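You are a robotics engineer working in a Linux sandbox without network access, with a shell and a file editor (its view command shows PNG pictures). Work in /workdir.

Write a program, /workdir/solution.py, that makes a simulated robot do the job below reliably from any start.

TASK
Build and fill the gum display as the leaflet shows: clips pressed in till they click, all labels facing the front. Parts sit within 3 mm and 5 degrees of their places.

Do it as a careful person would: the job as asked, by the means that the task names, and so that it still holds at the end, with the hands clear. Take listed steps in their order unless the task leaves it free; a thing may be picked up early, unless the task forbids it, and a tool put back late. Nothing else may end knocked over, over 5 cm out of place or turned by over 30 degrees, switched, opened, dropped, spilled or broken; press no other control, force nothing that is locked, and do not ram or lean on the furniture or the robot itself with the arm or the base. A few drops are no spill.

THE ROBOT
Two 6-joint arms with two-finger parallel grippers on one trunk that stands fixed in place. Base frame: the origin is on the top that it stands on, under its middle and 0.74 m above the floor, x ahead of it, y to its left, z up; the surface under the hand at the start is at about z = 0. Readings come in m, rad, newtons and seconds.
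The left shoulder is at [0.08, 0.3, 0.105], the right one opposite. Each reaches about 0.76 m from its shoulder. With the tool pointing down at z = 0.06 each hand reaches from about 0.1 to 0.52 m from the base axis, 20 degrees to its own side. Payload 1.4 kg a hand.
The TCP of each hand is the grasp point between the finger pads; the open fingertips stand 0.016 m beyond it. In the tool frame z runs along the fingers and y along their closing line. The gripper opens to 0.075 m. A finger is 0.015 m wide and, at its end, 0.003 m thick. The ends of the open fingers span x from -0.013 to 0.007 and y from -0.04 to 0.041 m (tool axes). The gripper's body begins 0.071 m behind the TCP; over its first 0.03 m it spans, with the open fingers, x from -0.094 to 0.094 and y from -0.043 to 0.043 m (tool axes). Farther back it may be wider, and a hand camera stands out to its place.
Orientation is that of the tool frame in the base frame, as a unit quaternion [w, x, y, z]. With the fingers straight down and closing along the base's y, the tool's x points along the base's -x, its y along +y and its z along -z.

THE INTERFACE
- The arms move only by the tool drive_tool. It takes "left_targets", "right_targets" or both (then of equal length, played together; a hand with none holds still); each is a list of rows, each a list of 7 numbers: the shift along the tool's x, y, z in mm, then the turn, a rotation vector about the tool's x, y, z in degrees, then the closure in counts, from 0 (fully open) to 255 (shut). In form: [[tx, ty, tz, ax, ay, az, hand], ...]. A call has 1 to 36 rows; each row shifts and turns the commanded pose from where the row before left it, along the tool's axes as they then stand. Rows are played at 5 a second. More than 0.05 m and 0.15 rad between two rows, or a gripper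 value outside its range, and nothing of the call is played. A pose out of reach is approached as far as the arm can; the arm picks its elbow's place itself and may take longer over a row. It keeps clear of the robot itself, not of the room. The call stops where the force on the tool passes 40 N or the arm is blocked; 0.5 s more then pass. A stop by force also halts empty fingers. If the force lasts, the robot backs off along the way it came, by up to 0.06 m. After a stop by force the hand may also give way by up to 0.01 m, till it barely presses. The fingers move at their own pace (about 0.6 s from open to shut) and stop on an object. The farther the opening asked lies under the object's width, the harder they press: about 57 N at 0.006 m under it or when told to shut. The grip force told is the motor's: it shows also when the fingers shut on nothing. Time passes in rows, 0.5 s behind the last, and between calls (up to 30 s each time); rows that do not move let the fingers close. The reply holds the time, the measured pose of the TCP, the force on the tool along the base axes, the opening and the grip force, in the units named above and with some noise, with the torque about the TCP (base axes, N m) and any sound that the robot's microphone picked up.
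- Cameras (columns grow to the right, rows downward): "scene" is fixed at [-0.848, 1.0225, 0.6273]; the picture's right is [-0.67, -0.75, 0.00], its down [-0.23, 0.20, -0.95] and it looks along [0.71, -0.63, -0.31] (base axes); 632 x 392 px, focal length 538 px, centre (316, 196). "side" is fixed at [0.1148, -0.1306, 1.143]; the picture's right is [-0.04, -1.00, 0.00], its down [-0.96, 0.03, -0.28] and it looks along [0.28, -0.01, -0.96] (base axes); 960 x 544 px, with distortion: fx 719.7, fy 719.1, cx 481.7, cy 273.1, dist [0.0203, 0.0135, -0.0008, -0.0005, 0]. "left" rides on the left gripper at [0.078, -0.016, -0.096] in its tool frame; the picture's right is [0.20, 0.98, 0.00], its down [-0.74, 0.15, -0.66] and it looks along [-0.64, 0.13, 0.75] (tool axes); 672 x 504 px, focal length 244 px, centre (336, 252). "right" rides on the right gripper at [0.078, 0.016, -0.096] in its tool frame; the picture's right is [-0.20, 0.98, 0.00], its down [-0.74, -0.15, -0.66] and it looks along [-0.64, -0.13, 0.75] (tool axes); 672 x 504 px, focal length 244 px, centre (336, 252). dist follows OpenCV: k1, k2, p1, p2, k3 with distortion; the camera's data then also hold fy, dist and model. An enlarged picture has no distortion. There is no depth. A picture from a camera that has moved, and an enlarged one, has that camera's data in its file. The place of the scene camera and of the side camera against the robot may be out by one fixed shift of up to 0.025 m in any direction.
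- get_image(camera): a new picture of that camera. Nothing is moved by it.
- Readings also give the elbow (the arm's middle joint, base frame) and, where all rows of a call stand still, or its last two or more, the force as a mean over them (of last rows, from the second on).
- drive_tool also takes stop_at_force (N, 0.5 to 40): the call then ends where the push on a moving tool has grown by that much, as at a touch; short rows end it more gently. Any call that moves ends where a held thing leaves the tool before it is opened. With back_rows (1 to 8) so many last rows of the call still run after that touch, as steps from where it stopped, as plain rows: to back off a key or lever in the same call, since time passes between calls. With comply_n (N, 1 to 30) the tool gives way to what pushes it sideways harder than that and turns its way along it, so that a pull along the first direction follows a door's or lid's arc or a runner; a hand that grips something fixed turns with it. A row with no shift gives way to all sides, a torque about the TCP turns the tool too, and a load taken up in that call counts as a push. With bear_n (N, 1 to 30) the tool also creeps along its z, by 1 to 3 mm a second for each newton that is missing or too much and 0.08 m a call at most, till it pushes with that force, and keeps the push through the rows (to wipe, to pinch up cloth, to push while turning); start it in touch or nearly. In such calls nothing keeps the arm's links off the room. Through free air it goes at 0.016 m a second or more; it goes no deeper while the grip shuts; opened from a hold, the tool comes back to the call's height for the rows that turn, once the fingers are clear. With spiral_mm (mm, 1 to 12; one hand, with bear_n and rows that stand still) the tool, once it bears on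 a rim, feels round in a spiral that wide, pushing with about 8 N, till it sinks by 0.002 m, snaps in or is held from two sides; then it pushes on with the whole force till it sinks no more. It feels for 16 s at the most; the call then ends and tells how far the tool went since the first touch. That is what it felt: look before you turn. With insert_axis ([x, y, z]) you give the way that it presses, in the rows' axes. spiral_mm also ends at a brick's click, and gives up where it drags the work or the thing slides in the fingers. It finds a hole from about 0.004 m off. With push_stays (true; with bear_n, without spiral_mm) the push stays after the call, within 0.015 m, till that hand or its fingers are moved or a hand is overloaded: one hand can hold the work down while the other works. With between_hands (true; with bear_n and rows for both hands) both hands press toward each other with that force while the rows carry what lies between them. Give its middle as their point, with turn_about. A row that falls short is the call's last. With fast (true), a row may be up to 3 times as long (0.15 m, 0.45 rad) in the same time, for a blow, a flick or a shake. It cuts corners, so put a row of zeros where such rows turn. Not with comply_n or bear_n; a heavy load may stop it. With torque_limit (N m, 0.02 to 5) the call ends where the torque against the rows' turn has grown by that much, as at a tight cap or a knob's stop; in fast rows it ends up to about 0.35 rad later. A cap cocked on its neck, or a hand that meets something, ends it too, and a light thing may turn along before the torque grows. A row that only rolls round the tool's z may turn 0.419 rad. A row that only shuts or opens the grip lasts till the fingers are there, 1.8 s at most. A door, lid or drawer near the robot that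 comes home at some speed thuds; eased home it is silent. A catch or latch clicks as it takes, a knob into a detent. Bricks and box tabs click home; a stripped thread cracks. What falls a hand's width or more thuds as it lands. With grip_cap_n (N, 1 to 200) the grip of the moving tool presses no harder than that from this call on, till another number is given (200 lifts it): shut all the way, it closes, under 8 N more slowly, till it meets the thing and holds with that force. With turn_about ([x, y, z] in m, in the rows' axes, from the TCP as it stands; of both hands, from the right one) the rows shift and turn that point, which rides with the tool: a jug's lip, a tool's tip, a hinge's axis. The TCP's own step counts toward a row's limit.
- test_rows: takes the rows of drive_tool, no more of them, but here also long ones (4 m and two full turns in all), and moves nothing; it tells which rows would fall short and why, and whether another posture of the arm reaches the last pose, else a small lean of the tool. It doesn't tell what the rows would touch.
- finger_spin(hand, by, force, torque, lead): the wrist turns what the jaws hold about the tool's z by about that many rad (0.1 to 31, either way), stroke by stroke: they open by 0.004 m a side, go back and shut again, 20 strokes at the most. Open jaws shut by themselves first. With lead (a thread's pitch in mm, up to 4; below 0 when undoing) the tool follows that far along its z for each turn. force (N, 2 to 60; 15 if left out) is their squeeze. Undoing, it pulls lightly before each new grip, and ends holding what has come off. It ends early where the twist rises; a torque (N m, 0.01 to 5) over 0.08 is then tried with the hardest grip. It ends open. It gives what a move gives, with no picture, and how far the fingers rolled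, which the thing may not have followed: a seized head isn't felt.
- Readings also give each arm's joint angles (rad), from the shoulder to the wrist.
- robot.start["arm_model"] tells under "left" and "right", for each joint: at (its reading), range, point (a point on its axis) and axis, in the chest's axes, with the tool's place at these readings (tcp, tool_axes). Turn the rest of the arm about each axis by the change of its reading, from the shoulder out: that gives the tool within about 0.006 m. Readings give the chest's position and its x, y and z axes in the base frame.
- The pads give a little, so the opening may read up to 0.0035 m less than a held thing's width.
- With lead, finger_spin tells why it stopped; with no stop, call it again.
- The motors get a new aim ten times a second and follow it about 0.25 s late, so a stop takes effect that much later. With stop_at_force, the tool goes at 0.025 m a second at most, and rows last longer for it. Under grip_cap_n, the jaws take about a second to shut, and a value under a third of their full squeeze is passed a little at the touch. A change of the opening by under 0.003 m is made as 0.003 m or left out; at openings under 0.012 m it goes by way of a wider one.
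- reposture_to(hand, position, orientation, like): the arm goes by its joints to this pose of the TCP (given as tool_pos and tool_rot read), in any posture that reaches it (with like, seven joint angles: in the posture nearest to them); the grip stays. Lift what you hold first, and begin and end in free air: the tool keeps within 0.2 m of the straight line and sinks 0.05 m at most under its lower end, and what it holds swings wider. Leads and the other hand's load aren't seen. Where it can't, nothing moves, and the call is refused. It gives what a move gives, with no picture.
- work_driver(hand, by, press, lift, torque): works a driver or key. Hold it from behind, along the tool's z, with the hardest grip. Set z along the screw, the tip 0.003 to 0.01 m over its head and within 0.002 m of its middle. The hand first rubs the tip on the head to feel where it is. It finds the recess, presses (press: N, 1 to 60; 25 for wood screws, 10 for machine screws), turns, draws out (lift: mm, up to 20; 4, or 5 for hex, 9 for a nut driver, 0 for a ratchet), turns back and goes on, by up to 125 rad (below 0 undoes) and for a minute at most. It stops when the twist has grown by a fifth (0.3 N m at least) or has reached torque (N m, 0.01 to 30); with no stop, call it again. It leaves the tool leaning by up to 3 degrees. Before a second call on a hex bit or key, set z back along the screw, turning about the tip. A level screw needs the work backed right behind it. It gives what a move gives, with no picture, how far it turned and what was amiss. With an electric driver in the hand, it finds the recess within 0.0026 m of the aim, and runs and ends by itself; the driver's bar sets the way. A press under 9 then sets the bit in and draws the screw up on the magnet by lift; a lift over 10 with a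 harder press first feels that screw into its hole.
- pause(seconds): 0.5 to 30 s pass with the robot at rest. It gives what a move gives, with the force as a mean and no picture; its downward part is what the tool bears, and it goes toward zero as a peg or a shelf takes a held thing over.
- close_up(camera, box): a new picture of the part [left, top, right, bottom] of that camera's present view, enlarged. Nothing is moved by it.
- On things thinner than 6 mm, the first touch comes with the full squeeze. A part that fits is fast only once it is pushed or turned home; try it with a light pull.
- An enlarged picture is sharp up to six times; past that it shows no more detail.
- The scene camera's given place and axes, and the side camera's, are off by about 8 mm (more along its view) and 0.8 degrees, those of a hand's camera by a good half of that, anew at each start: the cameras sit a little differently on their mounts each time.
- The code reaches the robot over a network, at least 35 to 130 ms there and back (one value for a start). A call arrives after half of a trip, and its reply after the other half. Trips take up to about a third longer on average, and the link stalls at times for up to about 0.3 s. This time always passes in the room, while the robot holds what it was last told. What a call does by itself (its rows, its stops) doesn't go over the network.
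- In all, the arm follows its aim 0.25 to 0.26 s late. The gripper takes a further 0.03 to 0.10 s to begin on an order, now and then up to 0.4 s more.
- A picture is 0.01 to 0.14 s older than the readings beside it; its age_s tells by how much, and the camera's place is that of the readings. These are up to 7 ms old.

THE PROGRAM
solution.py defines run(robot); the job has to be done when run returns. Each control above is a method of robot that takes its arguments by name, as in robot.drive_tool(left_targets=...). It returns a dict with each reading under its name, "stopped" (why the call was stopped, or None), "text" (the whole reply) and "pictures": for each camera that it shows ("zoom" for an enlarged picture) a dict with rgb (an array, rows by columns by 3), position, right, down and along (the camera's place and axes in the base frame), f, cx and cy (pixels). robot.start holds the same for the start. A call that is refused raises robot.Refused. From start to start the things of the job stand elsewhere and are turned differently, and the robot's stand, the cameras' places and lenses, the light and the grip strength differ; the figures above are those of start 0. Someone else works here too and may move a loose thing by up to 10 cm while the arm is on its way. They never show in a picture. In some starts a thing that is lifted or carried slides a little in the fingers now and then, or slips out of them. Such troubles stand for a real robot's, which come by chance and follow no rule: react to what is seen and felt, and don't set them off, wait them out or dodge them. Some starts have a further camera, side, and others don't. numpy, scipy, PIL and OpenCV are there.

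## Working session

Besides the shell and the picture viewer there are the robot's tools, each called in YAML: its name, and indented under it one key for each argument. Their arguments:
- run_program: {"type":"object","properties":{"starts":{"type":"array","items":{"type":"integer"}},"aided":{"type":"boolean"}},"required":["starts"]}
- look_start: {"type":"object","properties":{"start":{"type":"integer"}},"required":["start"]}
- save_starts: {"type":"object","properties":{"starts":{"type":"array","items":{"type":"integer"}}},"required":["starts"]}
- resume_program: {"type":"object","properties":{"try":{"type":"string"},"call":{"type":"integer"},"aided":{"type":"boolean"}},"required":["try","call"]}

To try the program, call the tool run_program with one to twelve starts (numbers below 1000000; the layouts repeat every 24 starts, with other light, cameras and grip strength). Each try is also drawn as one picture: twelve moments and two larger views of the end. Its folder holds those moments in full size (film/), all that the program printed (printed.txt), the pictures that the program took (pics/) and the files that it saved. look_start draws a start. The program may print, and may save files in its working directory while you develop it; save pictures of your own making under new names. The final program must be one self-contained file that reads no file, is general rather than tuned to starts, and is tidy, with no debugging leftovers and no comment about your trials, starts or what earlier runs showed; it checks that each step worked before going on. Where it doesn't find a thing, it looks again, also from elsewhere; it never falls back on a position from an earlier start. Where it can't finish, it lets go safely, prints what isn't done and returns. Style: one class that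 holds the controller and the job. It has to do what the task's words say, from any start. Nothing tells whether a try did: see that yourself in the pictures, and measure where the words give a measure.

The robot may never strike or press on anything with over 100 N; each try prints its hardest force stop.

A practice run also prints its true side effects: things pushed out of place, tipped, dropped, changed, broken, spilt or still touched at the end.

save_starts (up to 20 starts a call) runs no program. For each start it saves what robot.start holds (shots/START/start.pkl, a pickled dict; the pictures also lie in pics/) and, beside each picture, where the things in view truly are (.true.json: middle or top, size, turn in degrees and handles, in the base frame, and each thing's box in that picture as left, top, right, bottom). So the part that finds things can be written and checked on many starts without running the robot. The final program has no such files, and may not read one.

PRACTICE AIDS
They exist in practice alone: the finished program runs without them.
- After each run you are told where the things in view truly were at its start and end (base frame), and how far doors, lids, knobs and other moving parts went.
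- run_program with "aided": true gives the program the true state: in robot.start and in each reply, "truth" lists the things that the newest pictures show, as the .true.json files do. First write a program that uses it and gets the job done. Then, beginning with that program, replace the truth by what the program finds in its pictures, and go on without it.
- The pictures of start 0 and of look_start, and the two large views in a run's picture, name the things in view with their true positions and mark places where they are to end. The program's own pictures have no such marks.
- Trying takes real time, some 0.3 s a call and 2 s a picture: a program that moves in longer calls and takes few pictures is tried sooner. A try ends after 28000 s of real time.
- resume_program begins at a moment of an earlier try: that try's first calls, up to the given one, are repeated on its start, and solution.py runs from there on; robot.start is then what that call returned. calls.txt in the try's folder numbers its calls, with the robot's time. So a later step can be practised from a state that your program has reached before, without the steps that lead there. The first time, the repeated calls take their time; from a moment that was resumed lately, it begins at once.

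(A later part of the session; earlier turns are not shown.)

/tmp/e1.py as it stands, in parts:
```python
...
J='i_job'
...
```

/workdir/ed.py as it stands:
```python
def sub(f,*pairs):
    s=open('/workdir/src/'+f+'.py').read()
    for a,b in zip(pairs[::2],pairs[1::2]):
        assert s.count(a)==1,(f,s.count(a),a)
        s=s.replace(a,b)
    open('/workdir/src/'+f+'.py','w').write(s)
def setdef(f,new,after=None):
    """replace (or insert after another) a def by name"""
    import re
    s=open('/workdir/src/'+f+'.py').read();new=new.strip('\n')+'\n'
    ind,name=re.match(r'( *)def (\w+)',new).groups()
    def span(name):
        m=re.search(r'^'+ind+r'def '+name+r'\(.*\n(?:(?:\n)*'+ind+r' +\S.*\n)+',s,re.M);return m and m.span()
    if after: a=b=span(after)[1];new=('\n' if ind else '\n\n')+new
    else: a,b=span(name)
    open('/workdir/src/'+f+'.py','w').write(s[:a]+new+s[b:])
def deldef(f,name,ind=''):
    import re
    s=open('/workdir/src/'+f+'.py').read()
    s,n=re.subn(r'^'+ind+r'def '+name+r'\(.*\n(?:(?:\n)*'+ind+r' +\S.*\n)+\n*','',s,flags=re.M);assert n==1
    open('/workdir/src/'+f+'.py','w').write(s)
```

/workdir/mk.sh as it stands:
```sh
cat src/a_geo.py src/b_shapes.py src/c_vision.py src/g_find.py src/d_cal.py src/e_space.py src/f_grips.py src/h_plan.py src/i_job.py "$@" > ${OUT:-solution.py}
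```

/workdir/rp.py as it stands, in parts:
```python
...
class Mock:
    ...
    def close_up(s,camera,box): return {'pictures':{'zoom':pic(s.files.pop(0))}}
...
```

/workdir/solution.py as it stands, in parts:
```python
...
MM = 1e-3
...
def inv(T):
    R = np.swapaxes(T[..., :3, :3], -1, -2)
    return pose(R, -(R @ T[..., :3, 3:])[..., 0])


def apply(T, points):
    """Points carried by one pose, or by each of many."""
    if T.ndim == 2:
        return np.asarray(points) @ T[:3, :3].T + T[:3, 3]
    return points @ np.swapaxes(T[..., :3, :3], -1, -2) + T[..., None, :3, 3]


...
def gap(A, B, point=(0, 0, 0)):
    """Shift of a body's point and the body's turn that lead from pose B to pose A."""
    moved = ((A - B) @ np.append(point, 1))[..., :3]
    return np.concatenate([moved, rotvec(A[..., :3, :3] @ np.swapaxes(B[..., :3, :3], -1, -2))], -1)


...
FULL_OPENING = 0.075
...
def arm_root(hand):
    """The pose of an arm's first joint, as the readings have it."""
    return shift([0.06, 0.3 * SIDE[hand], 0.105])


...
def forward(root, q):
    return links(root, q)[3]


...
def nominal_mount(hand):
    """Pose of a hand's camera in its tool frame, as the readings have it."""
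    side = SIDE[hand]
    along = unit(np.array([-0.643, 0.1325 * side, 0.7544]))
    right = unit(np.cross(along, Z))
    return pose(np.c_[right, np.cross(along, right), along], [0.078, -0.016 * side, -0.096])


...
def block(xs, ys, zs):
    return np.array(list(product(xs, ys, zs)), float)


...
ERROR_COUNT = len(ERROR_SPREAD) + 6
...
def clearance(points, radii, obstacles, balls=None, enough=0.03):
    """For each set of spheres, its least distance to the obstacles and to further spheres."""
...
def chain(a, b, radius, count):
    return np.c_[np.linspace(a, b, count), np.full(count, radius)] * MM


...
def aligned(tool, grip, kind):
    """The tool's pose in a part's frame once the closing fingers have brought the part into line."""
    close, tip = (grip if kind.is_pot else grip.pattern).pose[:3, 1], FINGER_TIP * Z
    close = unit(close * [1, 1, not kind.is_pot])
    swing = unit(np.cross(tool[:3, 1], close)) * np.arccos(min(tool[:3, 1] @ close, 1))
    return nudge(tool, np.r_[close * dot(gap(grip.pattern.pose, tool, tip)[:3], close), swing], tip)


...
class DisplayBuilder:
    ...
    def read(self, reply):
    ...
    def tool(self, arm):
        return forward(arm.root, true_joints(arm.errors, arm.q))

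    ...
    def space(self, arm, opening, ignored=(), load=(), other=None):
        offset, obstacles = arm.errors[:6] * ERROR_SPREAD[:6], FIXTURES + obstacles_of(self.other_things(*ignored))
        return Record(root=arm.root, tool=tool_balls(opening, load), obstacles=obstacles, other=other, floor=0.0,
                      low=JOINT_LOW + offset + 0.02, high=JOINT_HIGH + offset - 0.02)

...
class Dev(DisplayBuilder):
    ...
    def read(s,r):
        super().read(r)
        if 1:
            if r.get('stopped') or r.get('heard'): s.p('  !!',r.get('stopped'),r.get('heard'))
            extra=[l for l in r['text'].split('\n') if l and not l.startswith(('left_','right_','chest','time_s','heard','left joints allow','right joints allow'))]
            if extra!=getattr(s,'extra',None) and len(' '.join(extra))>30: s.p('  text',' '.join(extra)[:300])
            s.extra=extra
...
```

```bash
cd /workdir && cat src/a_geo.py src/d_cal.py src/e_space.py
```

```text
"""Builds and fills the gum display with two arms, guided by the hand cameras."""

from itertools import product
from types import SimpleNamespace as Record

import cv2
import numpy as np
from scipy.spatial import ConvexHull
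from scipy.spatial.distance import cdist
from scipy.spatial.transform import Rotation

MM = 1e-3
DEG = np.pi / 180
X, Y, Z = np.eye(3)


# ---------------------------------------------------------------- poses

def rot(vector):
    """Rotation matrices of rotation vectors, for any leading shape."""
    vector = np.asarray(vector, float)
    return Rotation.from_rotvec(vector.reshape(-1, 3)).as_matrix().reshape(vector.shape + (3,))


def rotvec(R):
    return Rotation.from_matrix(R.reshape(-1, 3, 3)).as_rotvec().reshape(R.shape[:-1])


def any_turns(rng, count):
    return Rotation.from_quat(rng.standard_normal((count, 4))).as_matrix()


def pose(R=np.eye(3), p=(0, 0, 0)):
    R, p = np.asarray(R), np.asarray(p)
    T = np.zeros(np.broadcast_shapes(R.shape[:-2], p.shape[:-1]) + (4, 4))
    T[..., :3, :3], T[..., :3, 3], T[..., 3, 3] = R, p, 1
    return T


def shift(p):
    return pose(p=p)


def turn(axis, angle, p=(0, 0, 0)):
    """Poses at p that are turned about the coordinate axis with this number."""
    angle = np.asarray(angle, float)
    i, j = (axis + 1) % 3, (axis + 2) % 3
    R = np.zeros(angle.shape + (3, 3))
    R[..., axis, axis] = 1
    R[..., i, i] = R[..., j, j] = np.cos(angle)
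    R[..., j, i] = np.sin(angle)
    R[..., i, j] = -R[..., j, i]
    return pose(R, p)


def inv(T):
    R = np.swapaxes(T[..., :3, :3], -1, -2)
    return pose(R, -(R @ T[..., :3, 3:])[..., 0])


def apply(T, points):
    """Points carried by one pose, or by each of many."""
    if T.ndim == 2:
        return np.asarray(points) @ T[:3, :3].T + T[:3, 3]
    return points @ np.swapaxes(T[..., :3, :3], -1, -2) + T[..., None, :3, 3]


def norm(v):
    return np.linalg.norm(v, axis=-1)


def unit(v):
    return v / np.maximum(norm(v), 1e-12)[..., None]


def dot(a, b):
    return (a * b).sum(-1)


def stacked(records, name):
    return np.array([getattr(record, name) for record in records])


def gap(A, B, point=(0, 0, 0)):
    """Shift of a body's point and the body's turn that lead from pose B to pose A."""
    moved = ((A - B) @ np.append(point, 1))[..., :3]
    return np.concatenate([moved, rotvec(A[..., :3, :3] @ np.swapaxes(B[..., :3, :3], -1, -2))], -1)


def nudge(T, step, point=(0, 0, 0)):
    """The inverse of gap: pose T, turned about its point and shifted."""
    centre = apply(T, point)
    return pose(rot(step[..., 3:]), centre + step[..., :3]) @ shift(-centre) @ T


def turned(covariance, axes):
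    return np.kron(np.eye(2), axes) @ covariance @ np.kron(np.eye(2), axes.T)


def spread(shifts, turns, axes=np.eye(3)):
    """Covariance of a pose from its deviations (mm, degrees) along the given axes."""
    return turned(np.diag(np.r_[np.ones(3) * shifts * MM, np.ones(3) * turns * DEG] ** 2), axes)


def carried(covariance, offset):
    """The covariance of a pose about a point that lies this far from the one it was given for."""
    lever = np.eye(6)
    lever[:3, 3:] = np.cross(np.eye(3), offset).T
    return lever @ covariance @ lever.T


def blend(expected, seen, centre):
    """Weighs two estimates of a pose; where they are far apart, the thing has moved and the second one counts."""
    step = gap(seen.pose, expected.pose, centre)
    surprise = step @ np.linalg.solve(expected.covariance + seen.covariance, step) / 14
    prior = expected.covariance * np.clip(surprise, 1, 4) ** 2
    gain = prior @ np.linalg.inv(prior + seen.covariance)
    return Record(pose=nudge(expected.pose, gain @ step, centre), covariance=prior - gain @ prior, moved=surprise > 1)


# ---------------------------------------------------------------- the arms

SIDE = {"left": 1.0, "right": -1.0}
OTHER = {"left": "right", "right": "left"}
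UPPER_ARM = 0.264
FOREARM = np.array([0.245, 0, 0.06])
WRIST_LINK = 0.074
SHOULDER_OUT = 0.02
WRIST_TO_TCP = np.array([0.044, 0, 0.1663])
JOINT_LOW = np.array([-2.5, -1.53, 0.3, -1.535, -1.535, -2.059])
JOINT_HIGH = np.array([2.5, 2.05, 3.05, 1.535, 1.535, 2.059])
JOINT_STIFFNESS = np.array([80.0, 80, 80, 10, 10, 10])
FULL_OPENING = 0.075
FINGER_TIP = 0.0157
POINT_DOWN = turn(1, np.pi)


def arm_root(hand):
    """The pose of an arm's first joint, as the readings have it."""
    return shift([0.06, 0.3 * SIDE[hand], 0.105])


def links(root, q):
    """Frames of the upper arm, the forearm, the wrist link and the tool."""
    upper = root @ turn(2, q[..., 0]) @ turn(1, q[..., 1], SHOULDER_OUT * X)
    fore = upper @ turn(1, q[..., 2] - np.pi / 2, UPPER_ARM * Z)
    wrist = fore @ turn(1, q[..., 3] - np.pi / 2, FOREARM)
    tool = wrist @ turn(0, -q[..., 4], -WRIST_LINK * Z) @ POINT_DOWN @ turn(2, q[..., 5])
    return upper, fore, wrist, tool @ shift(WRIST_TO_TCP)


def forward(root, q):
    return links(root, q)[3]


def inverse(root, T):
    """Joint angles, elbow up, of tool poses; NaN where the arm is too short."""
    T = inv(root) @ T
    R = T[..., :3, :3]
    wrist = T[..., :3, 3] - R @ WRIST_TO_TCP
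    yaw = np.arctan2(wrist[..., 1], wrist[..., 0])
    c, s = np.cos(yaw)[..., None], np.sin(yaw)[..., None]
    ahead, across = c * R[..., 0, :] + s * R[..., 1, :], c * R[..., 1, :] - s * R[..., 0, :]
    pitch = np.arctan2(-ahead[..., 2], -R[..., 2, 2])
    out = np.hypot(wrist[..., 0], wrist[..., 1]) - SHOULDER_OUT + WRIST_LINK * np.sin(pitch)
    up = wrist[..., 2] + WRIST_LINK * np.cos(pitch)
    fore = norm(FOREARM)
    cosine = (out ** 2 + up ** 2 - UPPER_ARM ** 2 - fore ** 2) / (2 * UPPER_ARM * fore)
    bend = np.arccos(np.where(abs(cosine) <= 1, cosine, np.nan))
    shoulder = np.arctan2(out, up) - np.arctan2(fore * np.sin(bend), UPPER_ARM + fore * cosine)
    elbow = bend + np.arctan2(FOREARM[2], FOREARM[0])
    return np.stack([yaw, shoulder, elbow, pitch + np.pi - shoulder - elbow,
                     -np.arcsin(across[..., 2].clip(-1, 1)),
                     np.arctan2(across[..., 0], across[..., 1])], -1)


def slack(q):
    """How far the joints are from their nearest limit; negative where out of reach."""
    return np.nan_to_num(np.minimum(q - JOINT_LOW, JOINT_HIGH - q).min(-1), nan=-1.0)


def jacobian(root, q, point=(0, 0, 0)):
    return gap(forward(root, q + 1e-5 * np.eye(6)), forward(root, q), point).T / 1e-5


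def lean_per_newton(root, q, point):
    """How far the soft joints' aim must lie beyond a posture to press a point of the tool down with 1 N."""
    rise = (forward(root, q[..., None, :] + 1e-5 * np.eye(6)) - forward(root, q[..., None, :]))[..., 2, :] / 1e-5
    return -(dot(rise[..., :3], point[..., None, :]) + rise[..., 3]) / JOINT_STIFFNESS


def weight_torques(q):
    """Rough torques (N m) of the arm's own weight at its joints."""
    fore, pitch = q[..., 1] + q[..., 2] - np.pi / 2, q[..., 1:4].sum(-1) - np.pi
    torques = np.zeros(q.shape)
    torques[..., 4] = -0.5 * np.cos(pitch) * np.sin(q[..., 4])
    torques[..., 3] = 0.2 * np.cos(pitch) - (0.95 + 0.5 * np.cos(q[..., 4])) * np.sin(pitch)
    torques[..., 2] = torques[..., 3] + 4.5 * np.cos(fore) + 1.3 * np.sin(fore)
    torques[..., 1] = torques[..., 2] + 7.6 * np.sin(q[..., 1])
    return torques


def nominal_mount(hand):
    """Pose of a hand's camera in its tool frame, as the readings have it."""
    side = SIDE[hand]
    along = unit(np.array([-0.643, 0.1325 * side, 0.7544]))
    right = unit(np.cross(along, Z))
    return pose(np.c_[right, np.cross(along, right), along], [0.078, -0.016 * side, -0.096])


# ---------------------------------------------------------------- the arms' own errors

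# Deviations to expect of the joints' offsets, their sag per N m, the wrist's play, and the root's place and tilt.
# An arm's errors are in these units; six more tell how its camera's seat differs from its first fit.
ERROR_SPREAD = np.r_[np.array([0.7, 0.7, 0.7, 2.5, 2, 2.5, 0.03, 0.03, 0.1, 0.15, 0.08]) * DEG,
                     [15 * MM] * 3, 0.4 * DEG, DEG]
ERROR_COUNT = len(ERROR_SPREAD) + 6
USUAL_SAG = np.array([0.03, 0.02, 0.22, 0.2]) * DEG
USUAL_PLAY = 0.16 * DEG


def true_joints(errors, q):
    """Where the joints really stand at these readings."""
    values = errors[..., None, :-6] * ERROR_SPREAD
    torque = weight_torques(np.atleast_2d(q))[..., 1:5]
    true = q + values[..., :6]
    true[..., 1:5] += (values[..., 6:10] + USUAL_SAG) * (torque - [2, 4, 0, 0])
    true[..., 3:5] += (values[..., 10:11] + USUAL_PLAY) * np.tanh(torque[..., 2:] / 0.1)
    return true if q.ndim > 1 else true[..., 0, :]


def read_joints(errors, true):
    """The readings at which the joints really stand like this."""
    q = true
    for _ in range(3):
        q = q + true - true_joints(errors, q)
    return q


def true_root(hand, errors):
    values = errors[..., 11:16] * ERROR_SPREAD[11:]
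    return arm_root(hand) @ turn(0, values[..., 3], values[..., :3]) @ turn(1, values[..., 4])


def true_mount(arm, errors):
    return inv(nudge(arm.fingers.pose, errors[..., -6:] @ arm.fingers.root.T)) @ nominal_mount(arm.hand)


def calibrate(arms, sightings, base):
    """Fits each arm's errors and the base's pose to all sightings of the base; returns that pose.

    In front of its shoulder, each TCP is taken to be within a few millimetres of its reading.
    """
    def misfit(x):
        parts = [x[:, 3:]]
        for (hand, arm), errors in zip(arms.items(), np.split(x[:, 3:], 2, 1)):
            root, own = true_root(hand, errors)[:, None], [s for s in sightings if s.hand == hand]
            ahead = shift([(reach, 0.25 * SIDE[hand], 0.05) for reach in (0.25, 0.45)]) @ POINT_DOWN
            wrong = (forward(root, true_joints(errors, inverse(arm_root(hand), ahead))) - ahead)[..., :3, 3]
            parts.append(wrong.reshape(len(x), -1) / (3 * MM))
            if own:
                q, seen, weights = (stacked(own, name) for name in ("q", "seen", "weights"))
                found = forward(root, true_joints(errors, q)) @ true_mount(arm, errors)[:, None] @ seen
                wrong = gap(found, (base @ turn(2, x[:, 2] * DEG, x[:, :3] * [MM, MM, 0]))[:, None])
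                wrong = (weights @ wrong[..., None])[..., 0]
                parts.append((wrong / np.sqrt(1 + dot(wrong, wrong)[0, :, None] / tolerance)).reshape(len(x), -1))
        return np.concatenate(parts, 1)

    x = np.concatenate([np.zeros(3), *(arm.errors for arm in arms.values())])
    for tolerance in (1e3, 100, 30, 15, 15):
        rows = misfit(x + 1e-3 * np.eye(len(x) + 1, len(x), -1))
        x -= np.linalg.lstsq((rows[1:] - rows[0]).T / 1e-3, rows[0], rcond=None)[0]
    for arm, errors in zip(arms.values(), np.split(x[3:], 2)):
        arm.errors, arm.root, arm.mount = errors, true_root(arm.hand, errors), true_mount(arm, errors)
    return base @ turn(2, x[2] * DEG, x[:3] * [MM, MM, 0])


def sighting(view, fit, centre):
    """A fit of the base, kept in the camera's frame and weighted by how far it can be trusted."""
    J = jacobian(arm_root(view.hand), view.q, apply(inv(view.tool), fit.pose[:3, 3]))
    covariance = 4 * carried(fit.covariance, -fit.pose[:3, :3] @ centre)
    covariance += (0.07 * DEG) ** 2 * J @ J.T + spread(0.3, 0.05)
    return Record(hand=view.hand, q=view.q, seen=inv(view.pose) @ fit.pose,
                  weights=np.linalg.inv(np.linalg.cholesky(covariance)))


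# ---------------------------------------------------------------- free space

def obstacle(T, corners):
    """The box, or the cylinder if they are many, that holds these corners at pose T."""
    if len(corners) == 8:
        own = pose(unit(corners[[4, 2, 1]] - corners[0]).T)
        T, corners = T @ own, apply(inv(own), corners)
    low, high = corners.min(0), corners.max(0)
    half = (high - low) / 2
    radius = half[0] * (len(corners) > 60)
    centre, extent = apply(T, low + half), abs(T[:3, :3]) @ half
    return Record(axes=T[:3, :3], centre=centre, half=half - [radius, radius, 0], radius=radius,
                  low=centre - extent, high=centre + extent)


def obstacles_of(things):
    return [obstacle(thing.pose, solid) for thing in things for solid in thing.kind.shape.solids]


def clearance(points, radii, obstacles, balls=None, enough=0.03):
    """For each set of spheres, its least distance to the obstacles and to further spheres."""
    flat, radii = points.reshape(-1, 3), np.broadcast_to(radii, points.shape[:-1]).ravel()
    least = np.full(len(flat), enough)
    low, high = flat.T - (radii + enough), flat.T + (radii + enough)
    lowest, highest = low.min(1, initial=9), high.max(1, initial=-9)

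    def within(a, b):
        if (a > highest).any() or (b < lowest).any():
            return []
        near = np.flatnonzero((low[2] < b[2]) & (low[1] < b[1]) & (high[1] > a[1]))
        return near[(low[0, near] < b[0]) & (high[0, near] > a[0])]

    for thing in obstacles:
        near = within(thing.low, thing.high)
        if len(near):
            x, y, z = (abs((flat[near] - thing.centre) @ thing.axes) - thing.half).T
            out = np.hypot(x.clip(0), y.clip(0)) + np.maximum(x, y).clip(max=0) - thing.radius
            out = np.hypot(out.clip(0), z.clip(0)) + np.maximum(out, z).clip(max=0)
            least[near] = np.minimum(least[near], out - radii[near])
    for group in np.array_split(balls, len(balls) // 12 + 1) if balls is not None else ():
        near = within((group[:, :3] - group[:, 3:]).min(0), (group[:, :3] + group[:, 3:]).max(0))
        if len(near):
            least[near] = np.minimum(least[near], (cdist(flat[near], group[:, :3]) - group[:, 3]).min(1) - radii[near])
    return least.reshape(points.shape[:-1]).min(-1)


def chain(a, b, radius, count):
    return np.c_[np.linspace(a, b, count), np.full(count, radius)] * MM


def finger_balls():
    rows, sections = [], np.array(FINGER_SECTIONS)[::-1].T
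    for z in (14.2, 10.5, 6, 1, -5, -12, -20, -30, -41, -53):
        x0, x1, inner, outer = (np.interp(z, sections[0], column) for column in sections[1:5])
        r = (outer - inner) / 2
        count = round((x0 - x1 - 1.5 * r) / max(4.5, 1.9 * r)) + 1
        rows.append(chain([x0 - 0.8 * r, inner + r, z], [x1 + 0.8 * r, inner + r, z], r, count))
    return np.concatenate(rows)


FINGER_BALLS = finger_balls()
HAND_BALLS = np.concatenate([chain([-2, y, -75], [-85, y, -75], 17, 5) for y in (-33, -11, 11, 33)]
                            + [chain([87, -15, -106], [87, 15, -106], 21, 3), chain([60, 0, -114], [0, 0, -120], 20, 3),
                               chain([-78, 0, -100], [-44, 0, -110], 26, 2), chain([-44, 0, -112], [-44, 0, -140], 36, 2)])
LINK_BALLS = (chain([0, 0, 140], [0, 0, 264], 50, 3), chain([30, 0, 50], [245, 0, 60], 46, 6),
              chain([-25, 0, -74], [25, 0, -74], 44, 2))
ROBOT_SOLIDS = [(turn(1, -12 * DEG, -0.01 * X), lathe([(30, 0), (30, 900)]) * MM),
                (shift(-0.02 * X), lathe([(54, 0), (54, 80)]) * MM)]
ROBOT_SOLIDS += [(shift(arm_root(hand)[:3, 3] * [1, 1, 0]), solid * MM) for hand in SIDE
                 for solid in (slab(76, 204, 0, 22), lathe([(50, 0), (50, 140)]))]
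CAMERA_SOLIDS = [block((70, 106), (-30, 30), (-88, -126)) * MM, block((-15, 80), (-12, 12), (-104, -128)) * MM]
FIXTURES = [obstacle(*solid) for solid in ROBOT_SOLIDS]
JOINT_LEVERS = np.array([0.45, 0.45, 0.4, 0.26, 0.2, 0.13])
ROOM = 0.022
GRIP_PLAY = 0.018
RELEASE_PLAY = 0.011


def tool_balls(opening, load=()):
    """Spheres (x, y, z, radius) that stand for the gripper and the points of its load."""
    finger = FINGER_BALLS + [0, opening / 2, 0, 0]
    return np.r_[finger, finger * [1, -1, 1, 1], HAND_BALLS, np.c_[np.reshape(load, (-1, 3)), np.zeros(len(load))]]


def placed(T, balls):
    return np.c_[apply(T, balls[:, :3]), balls[:, 3]]


def arm_balls(root, q, tool):
    return np.concatenate([placed(T, balls) for T, balls in zip(links(root, q), (*LINK_BALLS, tool))])


def arm_solids(arm, readings, opening, fittings=CAMERA_SOLIDS):
    """Convex solids round the upper arm, the forearm, the wrist, the gripper and what is fitted to it."""
    ball, frames = unit(block(*[(-1, 0, 1)] * 3)), links(arm.root, true_joints(arm.errors, readings))
    solids = [np.concatenate([b[:3] + b[3] * ball for b in balls] + [0.04 * ball]) for balls in LINK_BALLS]
    return [*map(apply, frames, solids), *(apply(frames[3], solid) for solid in [*gripper_solids(opening), *fittings])]


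def room(space, q):
    """The free distance round an arm in each of these postures."""
    groups = (*LINK_BALLS, space.tool)
    frames = links(space.root, q)
    points = np.concatenate([apply(T, balls[:, :3]) for T, balls in zip(frames, groups)], 1)
    radii = np.concatenate(groups)[:, 3]
    free = np.minimum(clearance(points, radii, space.obstacles, space.other), (points[..., 2] - radii).min(1) - space.floor)
    outer = space.tool[norm(space.tool[:, :3] + WRIST_TO_TCP) > 0.11][::3]
    for T, balls in zip(frames, LINK_BALLS[:2]):
        local, axis = apply(inv(T) @ frames[3], outer[:, :3]) - balls[0, :3], balls[-1, :3] - balls[0, :3]
        apart = norm(local - (local @ axis / dot(axis, axis)).clip(0, 1)[..., None] * axis)
        free = np.minimum(free, 2 * ((apart - outer[:, 3]).min(1) - balls[0, 3]))
    return free


def stride(a, b):
    return norm((a - b) * JOINT_LEVERS)


def raised(space, q, height):
    """The posture with the TCP that much higher, tilted where the joints' limits ask for it."""
    goal, weights = shift(height * Z) @ forward(space.root, q), np.repeat([1, 0.04], 3)
    free = np.ones(6)
    for _ in range(8):
        J = jacobian(space.root, q) * weights[:, None] * free
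        q = q + np.linalg.solve(J.T @ J + 2e-4 * np.eye(6), J.T @ (gap(goal, forward(space.root, q)) * weights)).clip(-0.3, 0.3)
        free = free * ((q > space.low) & (q < space.high))
        q = q.clip(space.low, space.high)
    return q


def find_path(space, start, goal, rng, growth=0.15):
    """Postures between which the arm can go straight in joint space, or None."""
    ends = room(space, np.array([start, goal])) - 2 * MM

    def passable(a, b):
        q = np.linspace(a, b, int(stride(a, b) / 0.012) + 2)
        wanted = np.minimum(ends[0] + growth * stride(q, start), ends[1] + growth * stride(q, goal)).clip(max=ROOM)
        return all((room(space, q[k::3]) >= wanted[k::3]).all() for k in range(min(3, len(q))))

    if passable(start, goal):
        return [start, goal]
    trees = [[[start]], [[goal]]]
    for tree, height in product(trees, (0.03, 0.03, 0.04, 0.05, 0.07, 0.08)):
        above_it = raised(space, tree[-1][-1], height)
        if passable(tree[-1][-1], above_it):
            tree.append(tree[-1] + [above_it])
    pairs = sorted(product(*trees), key=lambda pair: len(pair[0]) ** 2 + len(pair[1]) ** 2)
    path = next((a + b[::-1] for a, b in pairs if passable(a[-1], b[-1])), None)
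    for attempt in range(0 if path else 500):
        tree, other = trees[attempt % 2], trees[1 - attempt % 2]
        aim = (start + rng.random() * (goal - start) + rng.normal([0, -0.3, -0.1, 0, 0, 0], 0.6)).clip(space.low, space.high)
        branch = min(tree, key=lambda b: stride(b[-1], aim) * rng.uniform(1, 1.5))
        step = branch[-1] + (aim - branch[-1]) * min(1, rng.uniform(0.02, 0.2) / stride(aim, branch[-1]))
        if passable(branch[-1], step):
            tree.append(branch + [step])
            twin = min(other, key=lambda b: stride(b[-1], step) * rng.uniform(1, 1.5))
            if passable(step, twin[-1]):
                path = (tree[-1] + twin[::-1])[::-1 if attempt % 2 else 1]
                break
    if not path:
        return find_path(space, start, goal, rng, growth / 4) if growth > 0.02 else None
    for _ in range(16):
        i, j = np.sort(rng.integers(len(path) - 1, size=2))
        a, b = (path[k] + rng.random() * (path[k + 1] - path[k]) for k in (i, j))
        if i < j and passable(a, b):
            path = path[:i + 1] + [a, b] + path[j + 1:]
    return path


def paced(path, step=0.045):
    """Postures along a path, one for each row of a drive."""
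    q = np.concatenate([np.linspace(a, b, int(stride(a, b) / 0.002) + 2) for a, b in zip(path, path[1:])])
    T = forward(np.eye(4), q)
    moves = gap(T[1:], T[:-1])
    effort = np.max([norm(moves[:, :3]) / step, norm(moves[:, 3:]) / 0.14, abs(np.diff(q, axis=0)).max(1) / 0.2], 0)
    spent = np.r_[0, np.cumsum(effort)]
    marks = np.linspace(0, spent[-1], int(spent[-1]) + 2)[1:]
    return np.stack([np.interp(marks, spent, joint) for joint in q.T], 1)


def viewpoints(arm, target, distances, rng, count=3000):
    """Random postures in which the hand's camera sees a point from above, beyond the fingertips."""
    bearing = np.arctan2(*(target - arm.root[:3, 3])[1::-1])
    pitch, lean, roll, across, down, distance = rng.uniform([-1.7, -1.1, -2, -0.6, -0.6, distances[0]],
                                                            [0.2, 1.1, 2, 0.6, -0.3, distances[1]], (count, 6)).T
    T = turn(2, bearing) @ turn(1, pitch) @ turn(0, lean) @ POINT_DOWN @ turn(2, roll)
    seen = unit(np.c_[across, down, np.ones(count)]) * distance[:, None]
    T[:, :3, 3] = target - (T @ arm.mount @ shift(seen))[:, :3, 3]
    steepness = ((T @ arm.mount)[:, 2, 3] - target[2]) / distance
    q = inverse(arm.root, T)
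    keep = (slack(read_joints(arm.errors, q)) > 0.08) & (steepness > 0.6)
    return q[keep], steepness[keep]
```

```bash
cd /workdir && sh mk.sh && awk 'length>120{print FILENAME": "FNR": "length}' solution.py; wc solution.py; python -m pyflakes solution.py 2>&1 | head; python - <<'E'
import ast,re
s=open('solution.py').read();t=ast.parse(s)
names=[n.name for n in ast.walk(t) if isinstance(n,(ast.FunctionDef,ast.ClassDef))]
for n in t.body:
    if isinstance(n,ast.Assign):
        names+=[x.id for tg in n.targets for x in ast.walk(tg) if isinstance(x,ast.Name)]
print([n for n in names if len(re.findall(r'\b'+n+r'\b',s))<2])
for f in ast.walk(t):
    if isinstance(f,ast.FunctionDef):
        st={x.id for x in ast.walk(f) if isinstance(x,ast.Name) and isinstance(x.ctx,ast.Store)}|{a.arg for a in f.args.args}
        ld={x.id for x in ast.walk(f) if isinstance(x,ast.Name) and isinstance(x.ctx,ast.Load)}
        u=st-ld-{'_','self'}
        if u: print(f.name,u)
E
```

```text
solution.py: 767: 121
solution.py: 948: 123
solution.py: 990: 124
solution.py: 1009: 128
solution.py: 1035: 125
solution.py: 1357: 122
solution.py: 1489: 121
solution.py: 2062: 125
  2327  14644 119506 solution.py
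python3.13: No module named pyflakes
['run', '__init__']
```

```bash
cd /workdir && grep -h -o -E "!! None .*" runs/02[3-9]_*/log.txt | sort | uniq -c | sort -rn; grep -l -E "!! None.*pop" runs/02*/log.txt; for n in 767 948 990 1009 1035 1357 1489 2062; do sed -n ${n}p solution.py; done
```

```text
    404 !! None snap
      7 !! None thud
      2 !! None thud, thud
      1 !! None pop
runs/029_start45/log.txt
    patch = block(range(-80, 81, 8), [0], range(128, 169, 5)) if is_sign else block(range(-18, 19, 3), [1], (11, 13, 15))
                               chain([-78, 0, -100], [-44, 0, -110], 26, 2), chain([-44, 0, -112], [-44, 0, -140], 36, 2)])
    free = np.minimum(clearance(points, radii, space.obstacles, space.other), (points[..., 2] - radii).min(1) - space.floor)
        q = q + np.linalg.solve(J.T @ J + 2e-4 * np.eye(6), J.T @ (gap(goal, forward(space.root, q)) * weights)).clip(-0.3, 0.3)
        aim = (start + rng.random() * (goal - start) + rng.normal([0, -0.3, -0.1, 0, 0, 0], 0.6)).clip(space.low, space.high)
        self.arms = {hand: Record(hand=hand, errors=np.zeros(ERROR_COUNT), root=arm_root(hand), mount=nominal_mount(hand),
            picture = self.robot.close_up(camera=arm.hand, box=np.r_[corner, corner + size].tolist())["pictures"]["zoom"]
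        arm.grip = Record(**{**vars(grip), "pose": aligned(inv(found.pose) @ self.tool(arm), grip, thing.kind), "faults": 0})
```

```bash
cd /workdir && python - <<'E'
from ed import *
sub('g_find','''    patch = block(range(-80, 81, 8), [0], range(128, 169, 5)) if is_sign else block(range(-18, 19, 3), [1], (11, 13, 15))
    patch = apply(thing.pose, patch * MM)
''','''    spans = (range(-80, 81, 8), [0], range(128, 169, 5)) if is_sign else (range(-18, 19, 3), [1], (11, 13, 15))
    patch = apply(thing.pose, block(*spans) * MM)
''')
sub('e_space','''HAND_BALLS = np.concatenate([chain([-2, y, -75], [-85, y, -75], 17, 5) for y in (-33, -11, 11, 33)]
                            + [chain([87, -15, -106], [87, 15, -106], 21, 3), chain([60, 0, -114], [0, 0, -120], 20, 3),
                               chain([-78, 0, -100], [-44, 0, -110], 26, 2), chain([-44, 0, -112], [-44, 0, -140], 36, 2)])
''','''HAND_BALLS = np.concatenate([
    *(chain([-2, y, -75], [-85, y, -75], 17, 5) for y in (-33, -11, 11, 33)),
    chain([87, -15, -106], [87, 15, -106], 21, 3), chain([60, 0, -114], [0, 0, -120], 20, 3),
    chain([-78, 0, -100], [-44, 0, -110], 26, 2), chain([-44, 0, -112], [-44, 0, -140], 36, 2)])
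''','''    free = np.minimum(clearance(points, radii, space.obstacles, space.other), (points[..., 2] - radii).min(1) - space.floor)
''','''    height = (points[..., 2] - radii).min(1) - space.floor
    free = np.minimum(clearance(points, radii, space.obstacles, space.other), height)
''','''        q = q + np.linalg.solve(J.T @ J + 2e-4 * np.eye(6), J.T @ (gap(goal, forward(space.root, q)) * weights)).clip(-0.3, 0.3)
''','''        way = gap(goal, forward(space.root, q)) * weights
        q = q + np.linalg.solve(J.T @ J + 2e-4 * np.eye(6), J.T @ way).clip(-0.3, 0.3)
''','''        aim = (start + rng.random() * (goal - start) + rng.normal([0, -0.3, -0.1, 0, 0, 0], 0.6)).clip(space.low, space.high)
''','''        between = start + rng.random() * (goal - start)
        aim = (between + rng.normal([0, -0.3, -0.1, 0, 0, 0], 0.6)).clip(space.low, space.high)
''')
sub('i_job','''        self.arms = {hand: Record(hand=hand, errors=np.zeros(ERROR_COUNT), root=arm_root(hand), mount=nominal_mount(hand),
                                  table=None, load=None, grip=None, asked_opening=FULL_OPENING, trim=np.zeros(6),
                                  failures=[])
''','''        self.arms = {hand: Record(hand=hand, errors=np.zeros(ERROR_COUNT), root=arm_root(hand), trim=np.zeros(6),
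                                  mount=nominal_mount(hand), table=None, load=None, grip=None, failures=[],
                                  asked_opening=FULL_OPENING)
''','''            picture = self.robot.close_up(camera=arm.hand, box=np.r_[corner, corner + size].tolist())["pictures"]["zoom"]
''','''            box = np.r_[corner, corner + size].tolist()
            picture = self.robot.close_up(camera=arm.hand, box=box)["pictures"]["zoom"]
''','''        arm.grip = Record(**{**vars(grip), "pose": aligned(inv(found.pose) @ self.tool(arm), grip, thing.kind), "faults": 0})
''','''        hold = aligned(inv(found.pose) @ self.tool(arm), grip, thing.kind)
        arm.grip = Record(**{**vars(grip), "pose": hold, "faults": 0})
''')
E
(python sim.py 5 & python sim.py 4; wait) 2>&1 | tail -4 | cut -c1-600; sh mk.sh; awk 'length>120{print FILENAME": "FNR": "length}' solution.py; tail -5 solution.py; grep -n -E "open\(|pickle|print\(" solution.py; cp solution.py old/sol_031.py; head -c 600 runs/030_start26/calls.txt
```

```text
5 802s cpu 36 OK .  di:LR di:LR di:LR di:LR pu:LR pu:LR pu:LR ra:L_ ra:R.hh ti:RL_ ti:R ti:RL_ ti:R ti:R_ ti:LR po:R po:R po:R po:R po:R po:R si:RL.hh
4 922s cpu 45 OK .  di:LR_ di:L di:LR_ di:L di:LRL di:LRL pu:LR_ pu:L pu:LR_ pu:L pu:LR_ pu:L ra:LRL.hh ti:RL ti:RL ti:RL po:L po:L po:L po:R_ po:L po:L po:L si:RL.hh
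        print(f"Not done: {', '.join(undone)} ({self.trouble})." if undone else "The display is built and filled.")


def run(robot):
    DisplayBuilder(robot).build()
2329:        print(f"Not done: {', '.join(undone)} ({self.trouble})." if undone else "The display is built and filled.")
1 3.0 s drive_tool
2 4.4 s drive_tool
3 6.6 s drive_tool
4 7.4 s reposture_to
5 9.6 s drive_tool
6 10.4 s reposture_to
7 15.1 s drive_tool
8 15.2 s get_image
9 17.2 s drive_tool
10 17.3 s get_image
11 19.7 s drive_tool
12 19.7 s get_image
13 21.4 s drive_tool
14 21.4 s get_image
15 23.2 s drive_tool
16 23.3 s get_image
17 29.7 s drive_tool
18 29.8 s get_image
19 31.6 s drive_tool
20 31.7 s get_image
21 33.5 s drive_tool
22 33.6 s get_image
23 37.6 s drive_tool
24 38.4 s reposture_to
25 42.8 s drive_tool
26 42.8 s get_image
27 44.9 s drive_tool
28 45.0 s get_image
29 47.2 s drive_tool
30 47.3 s
```

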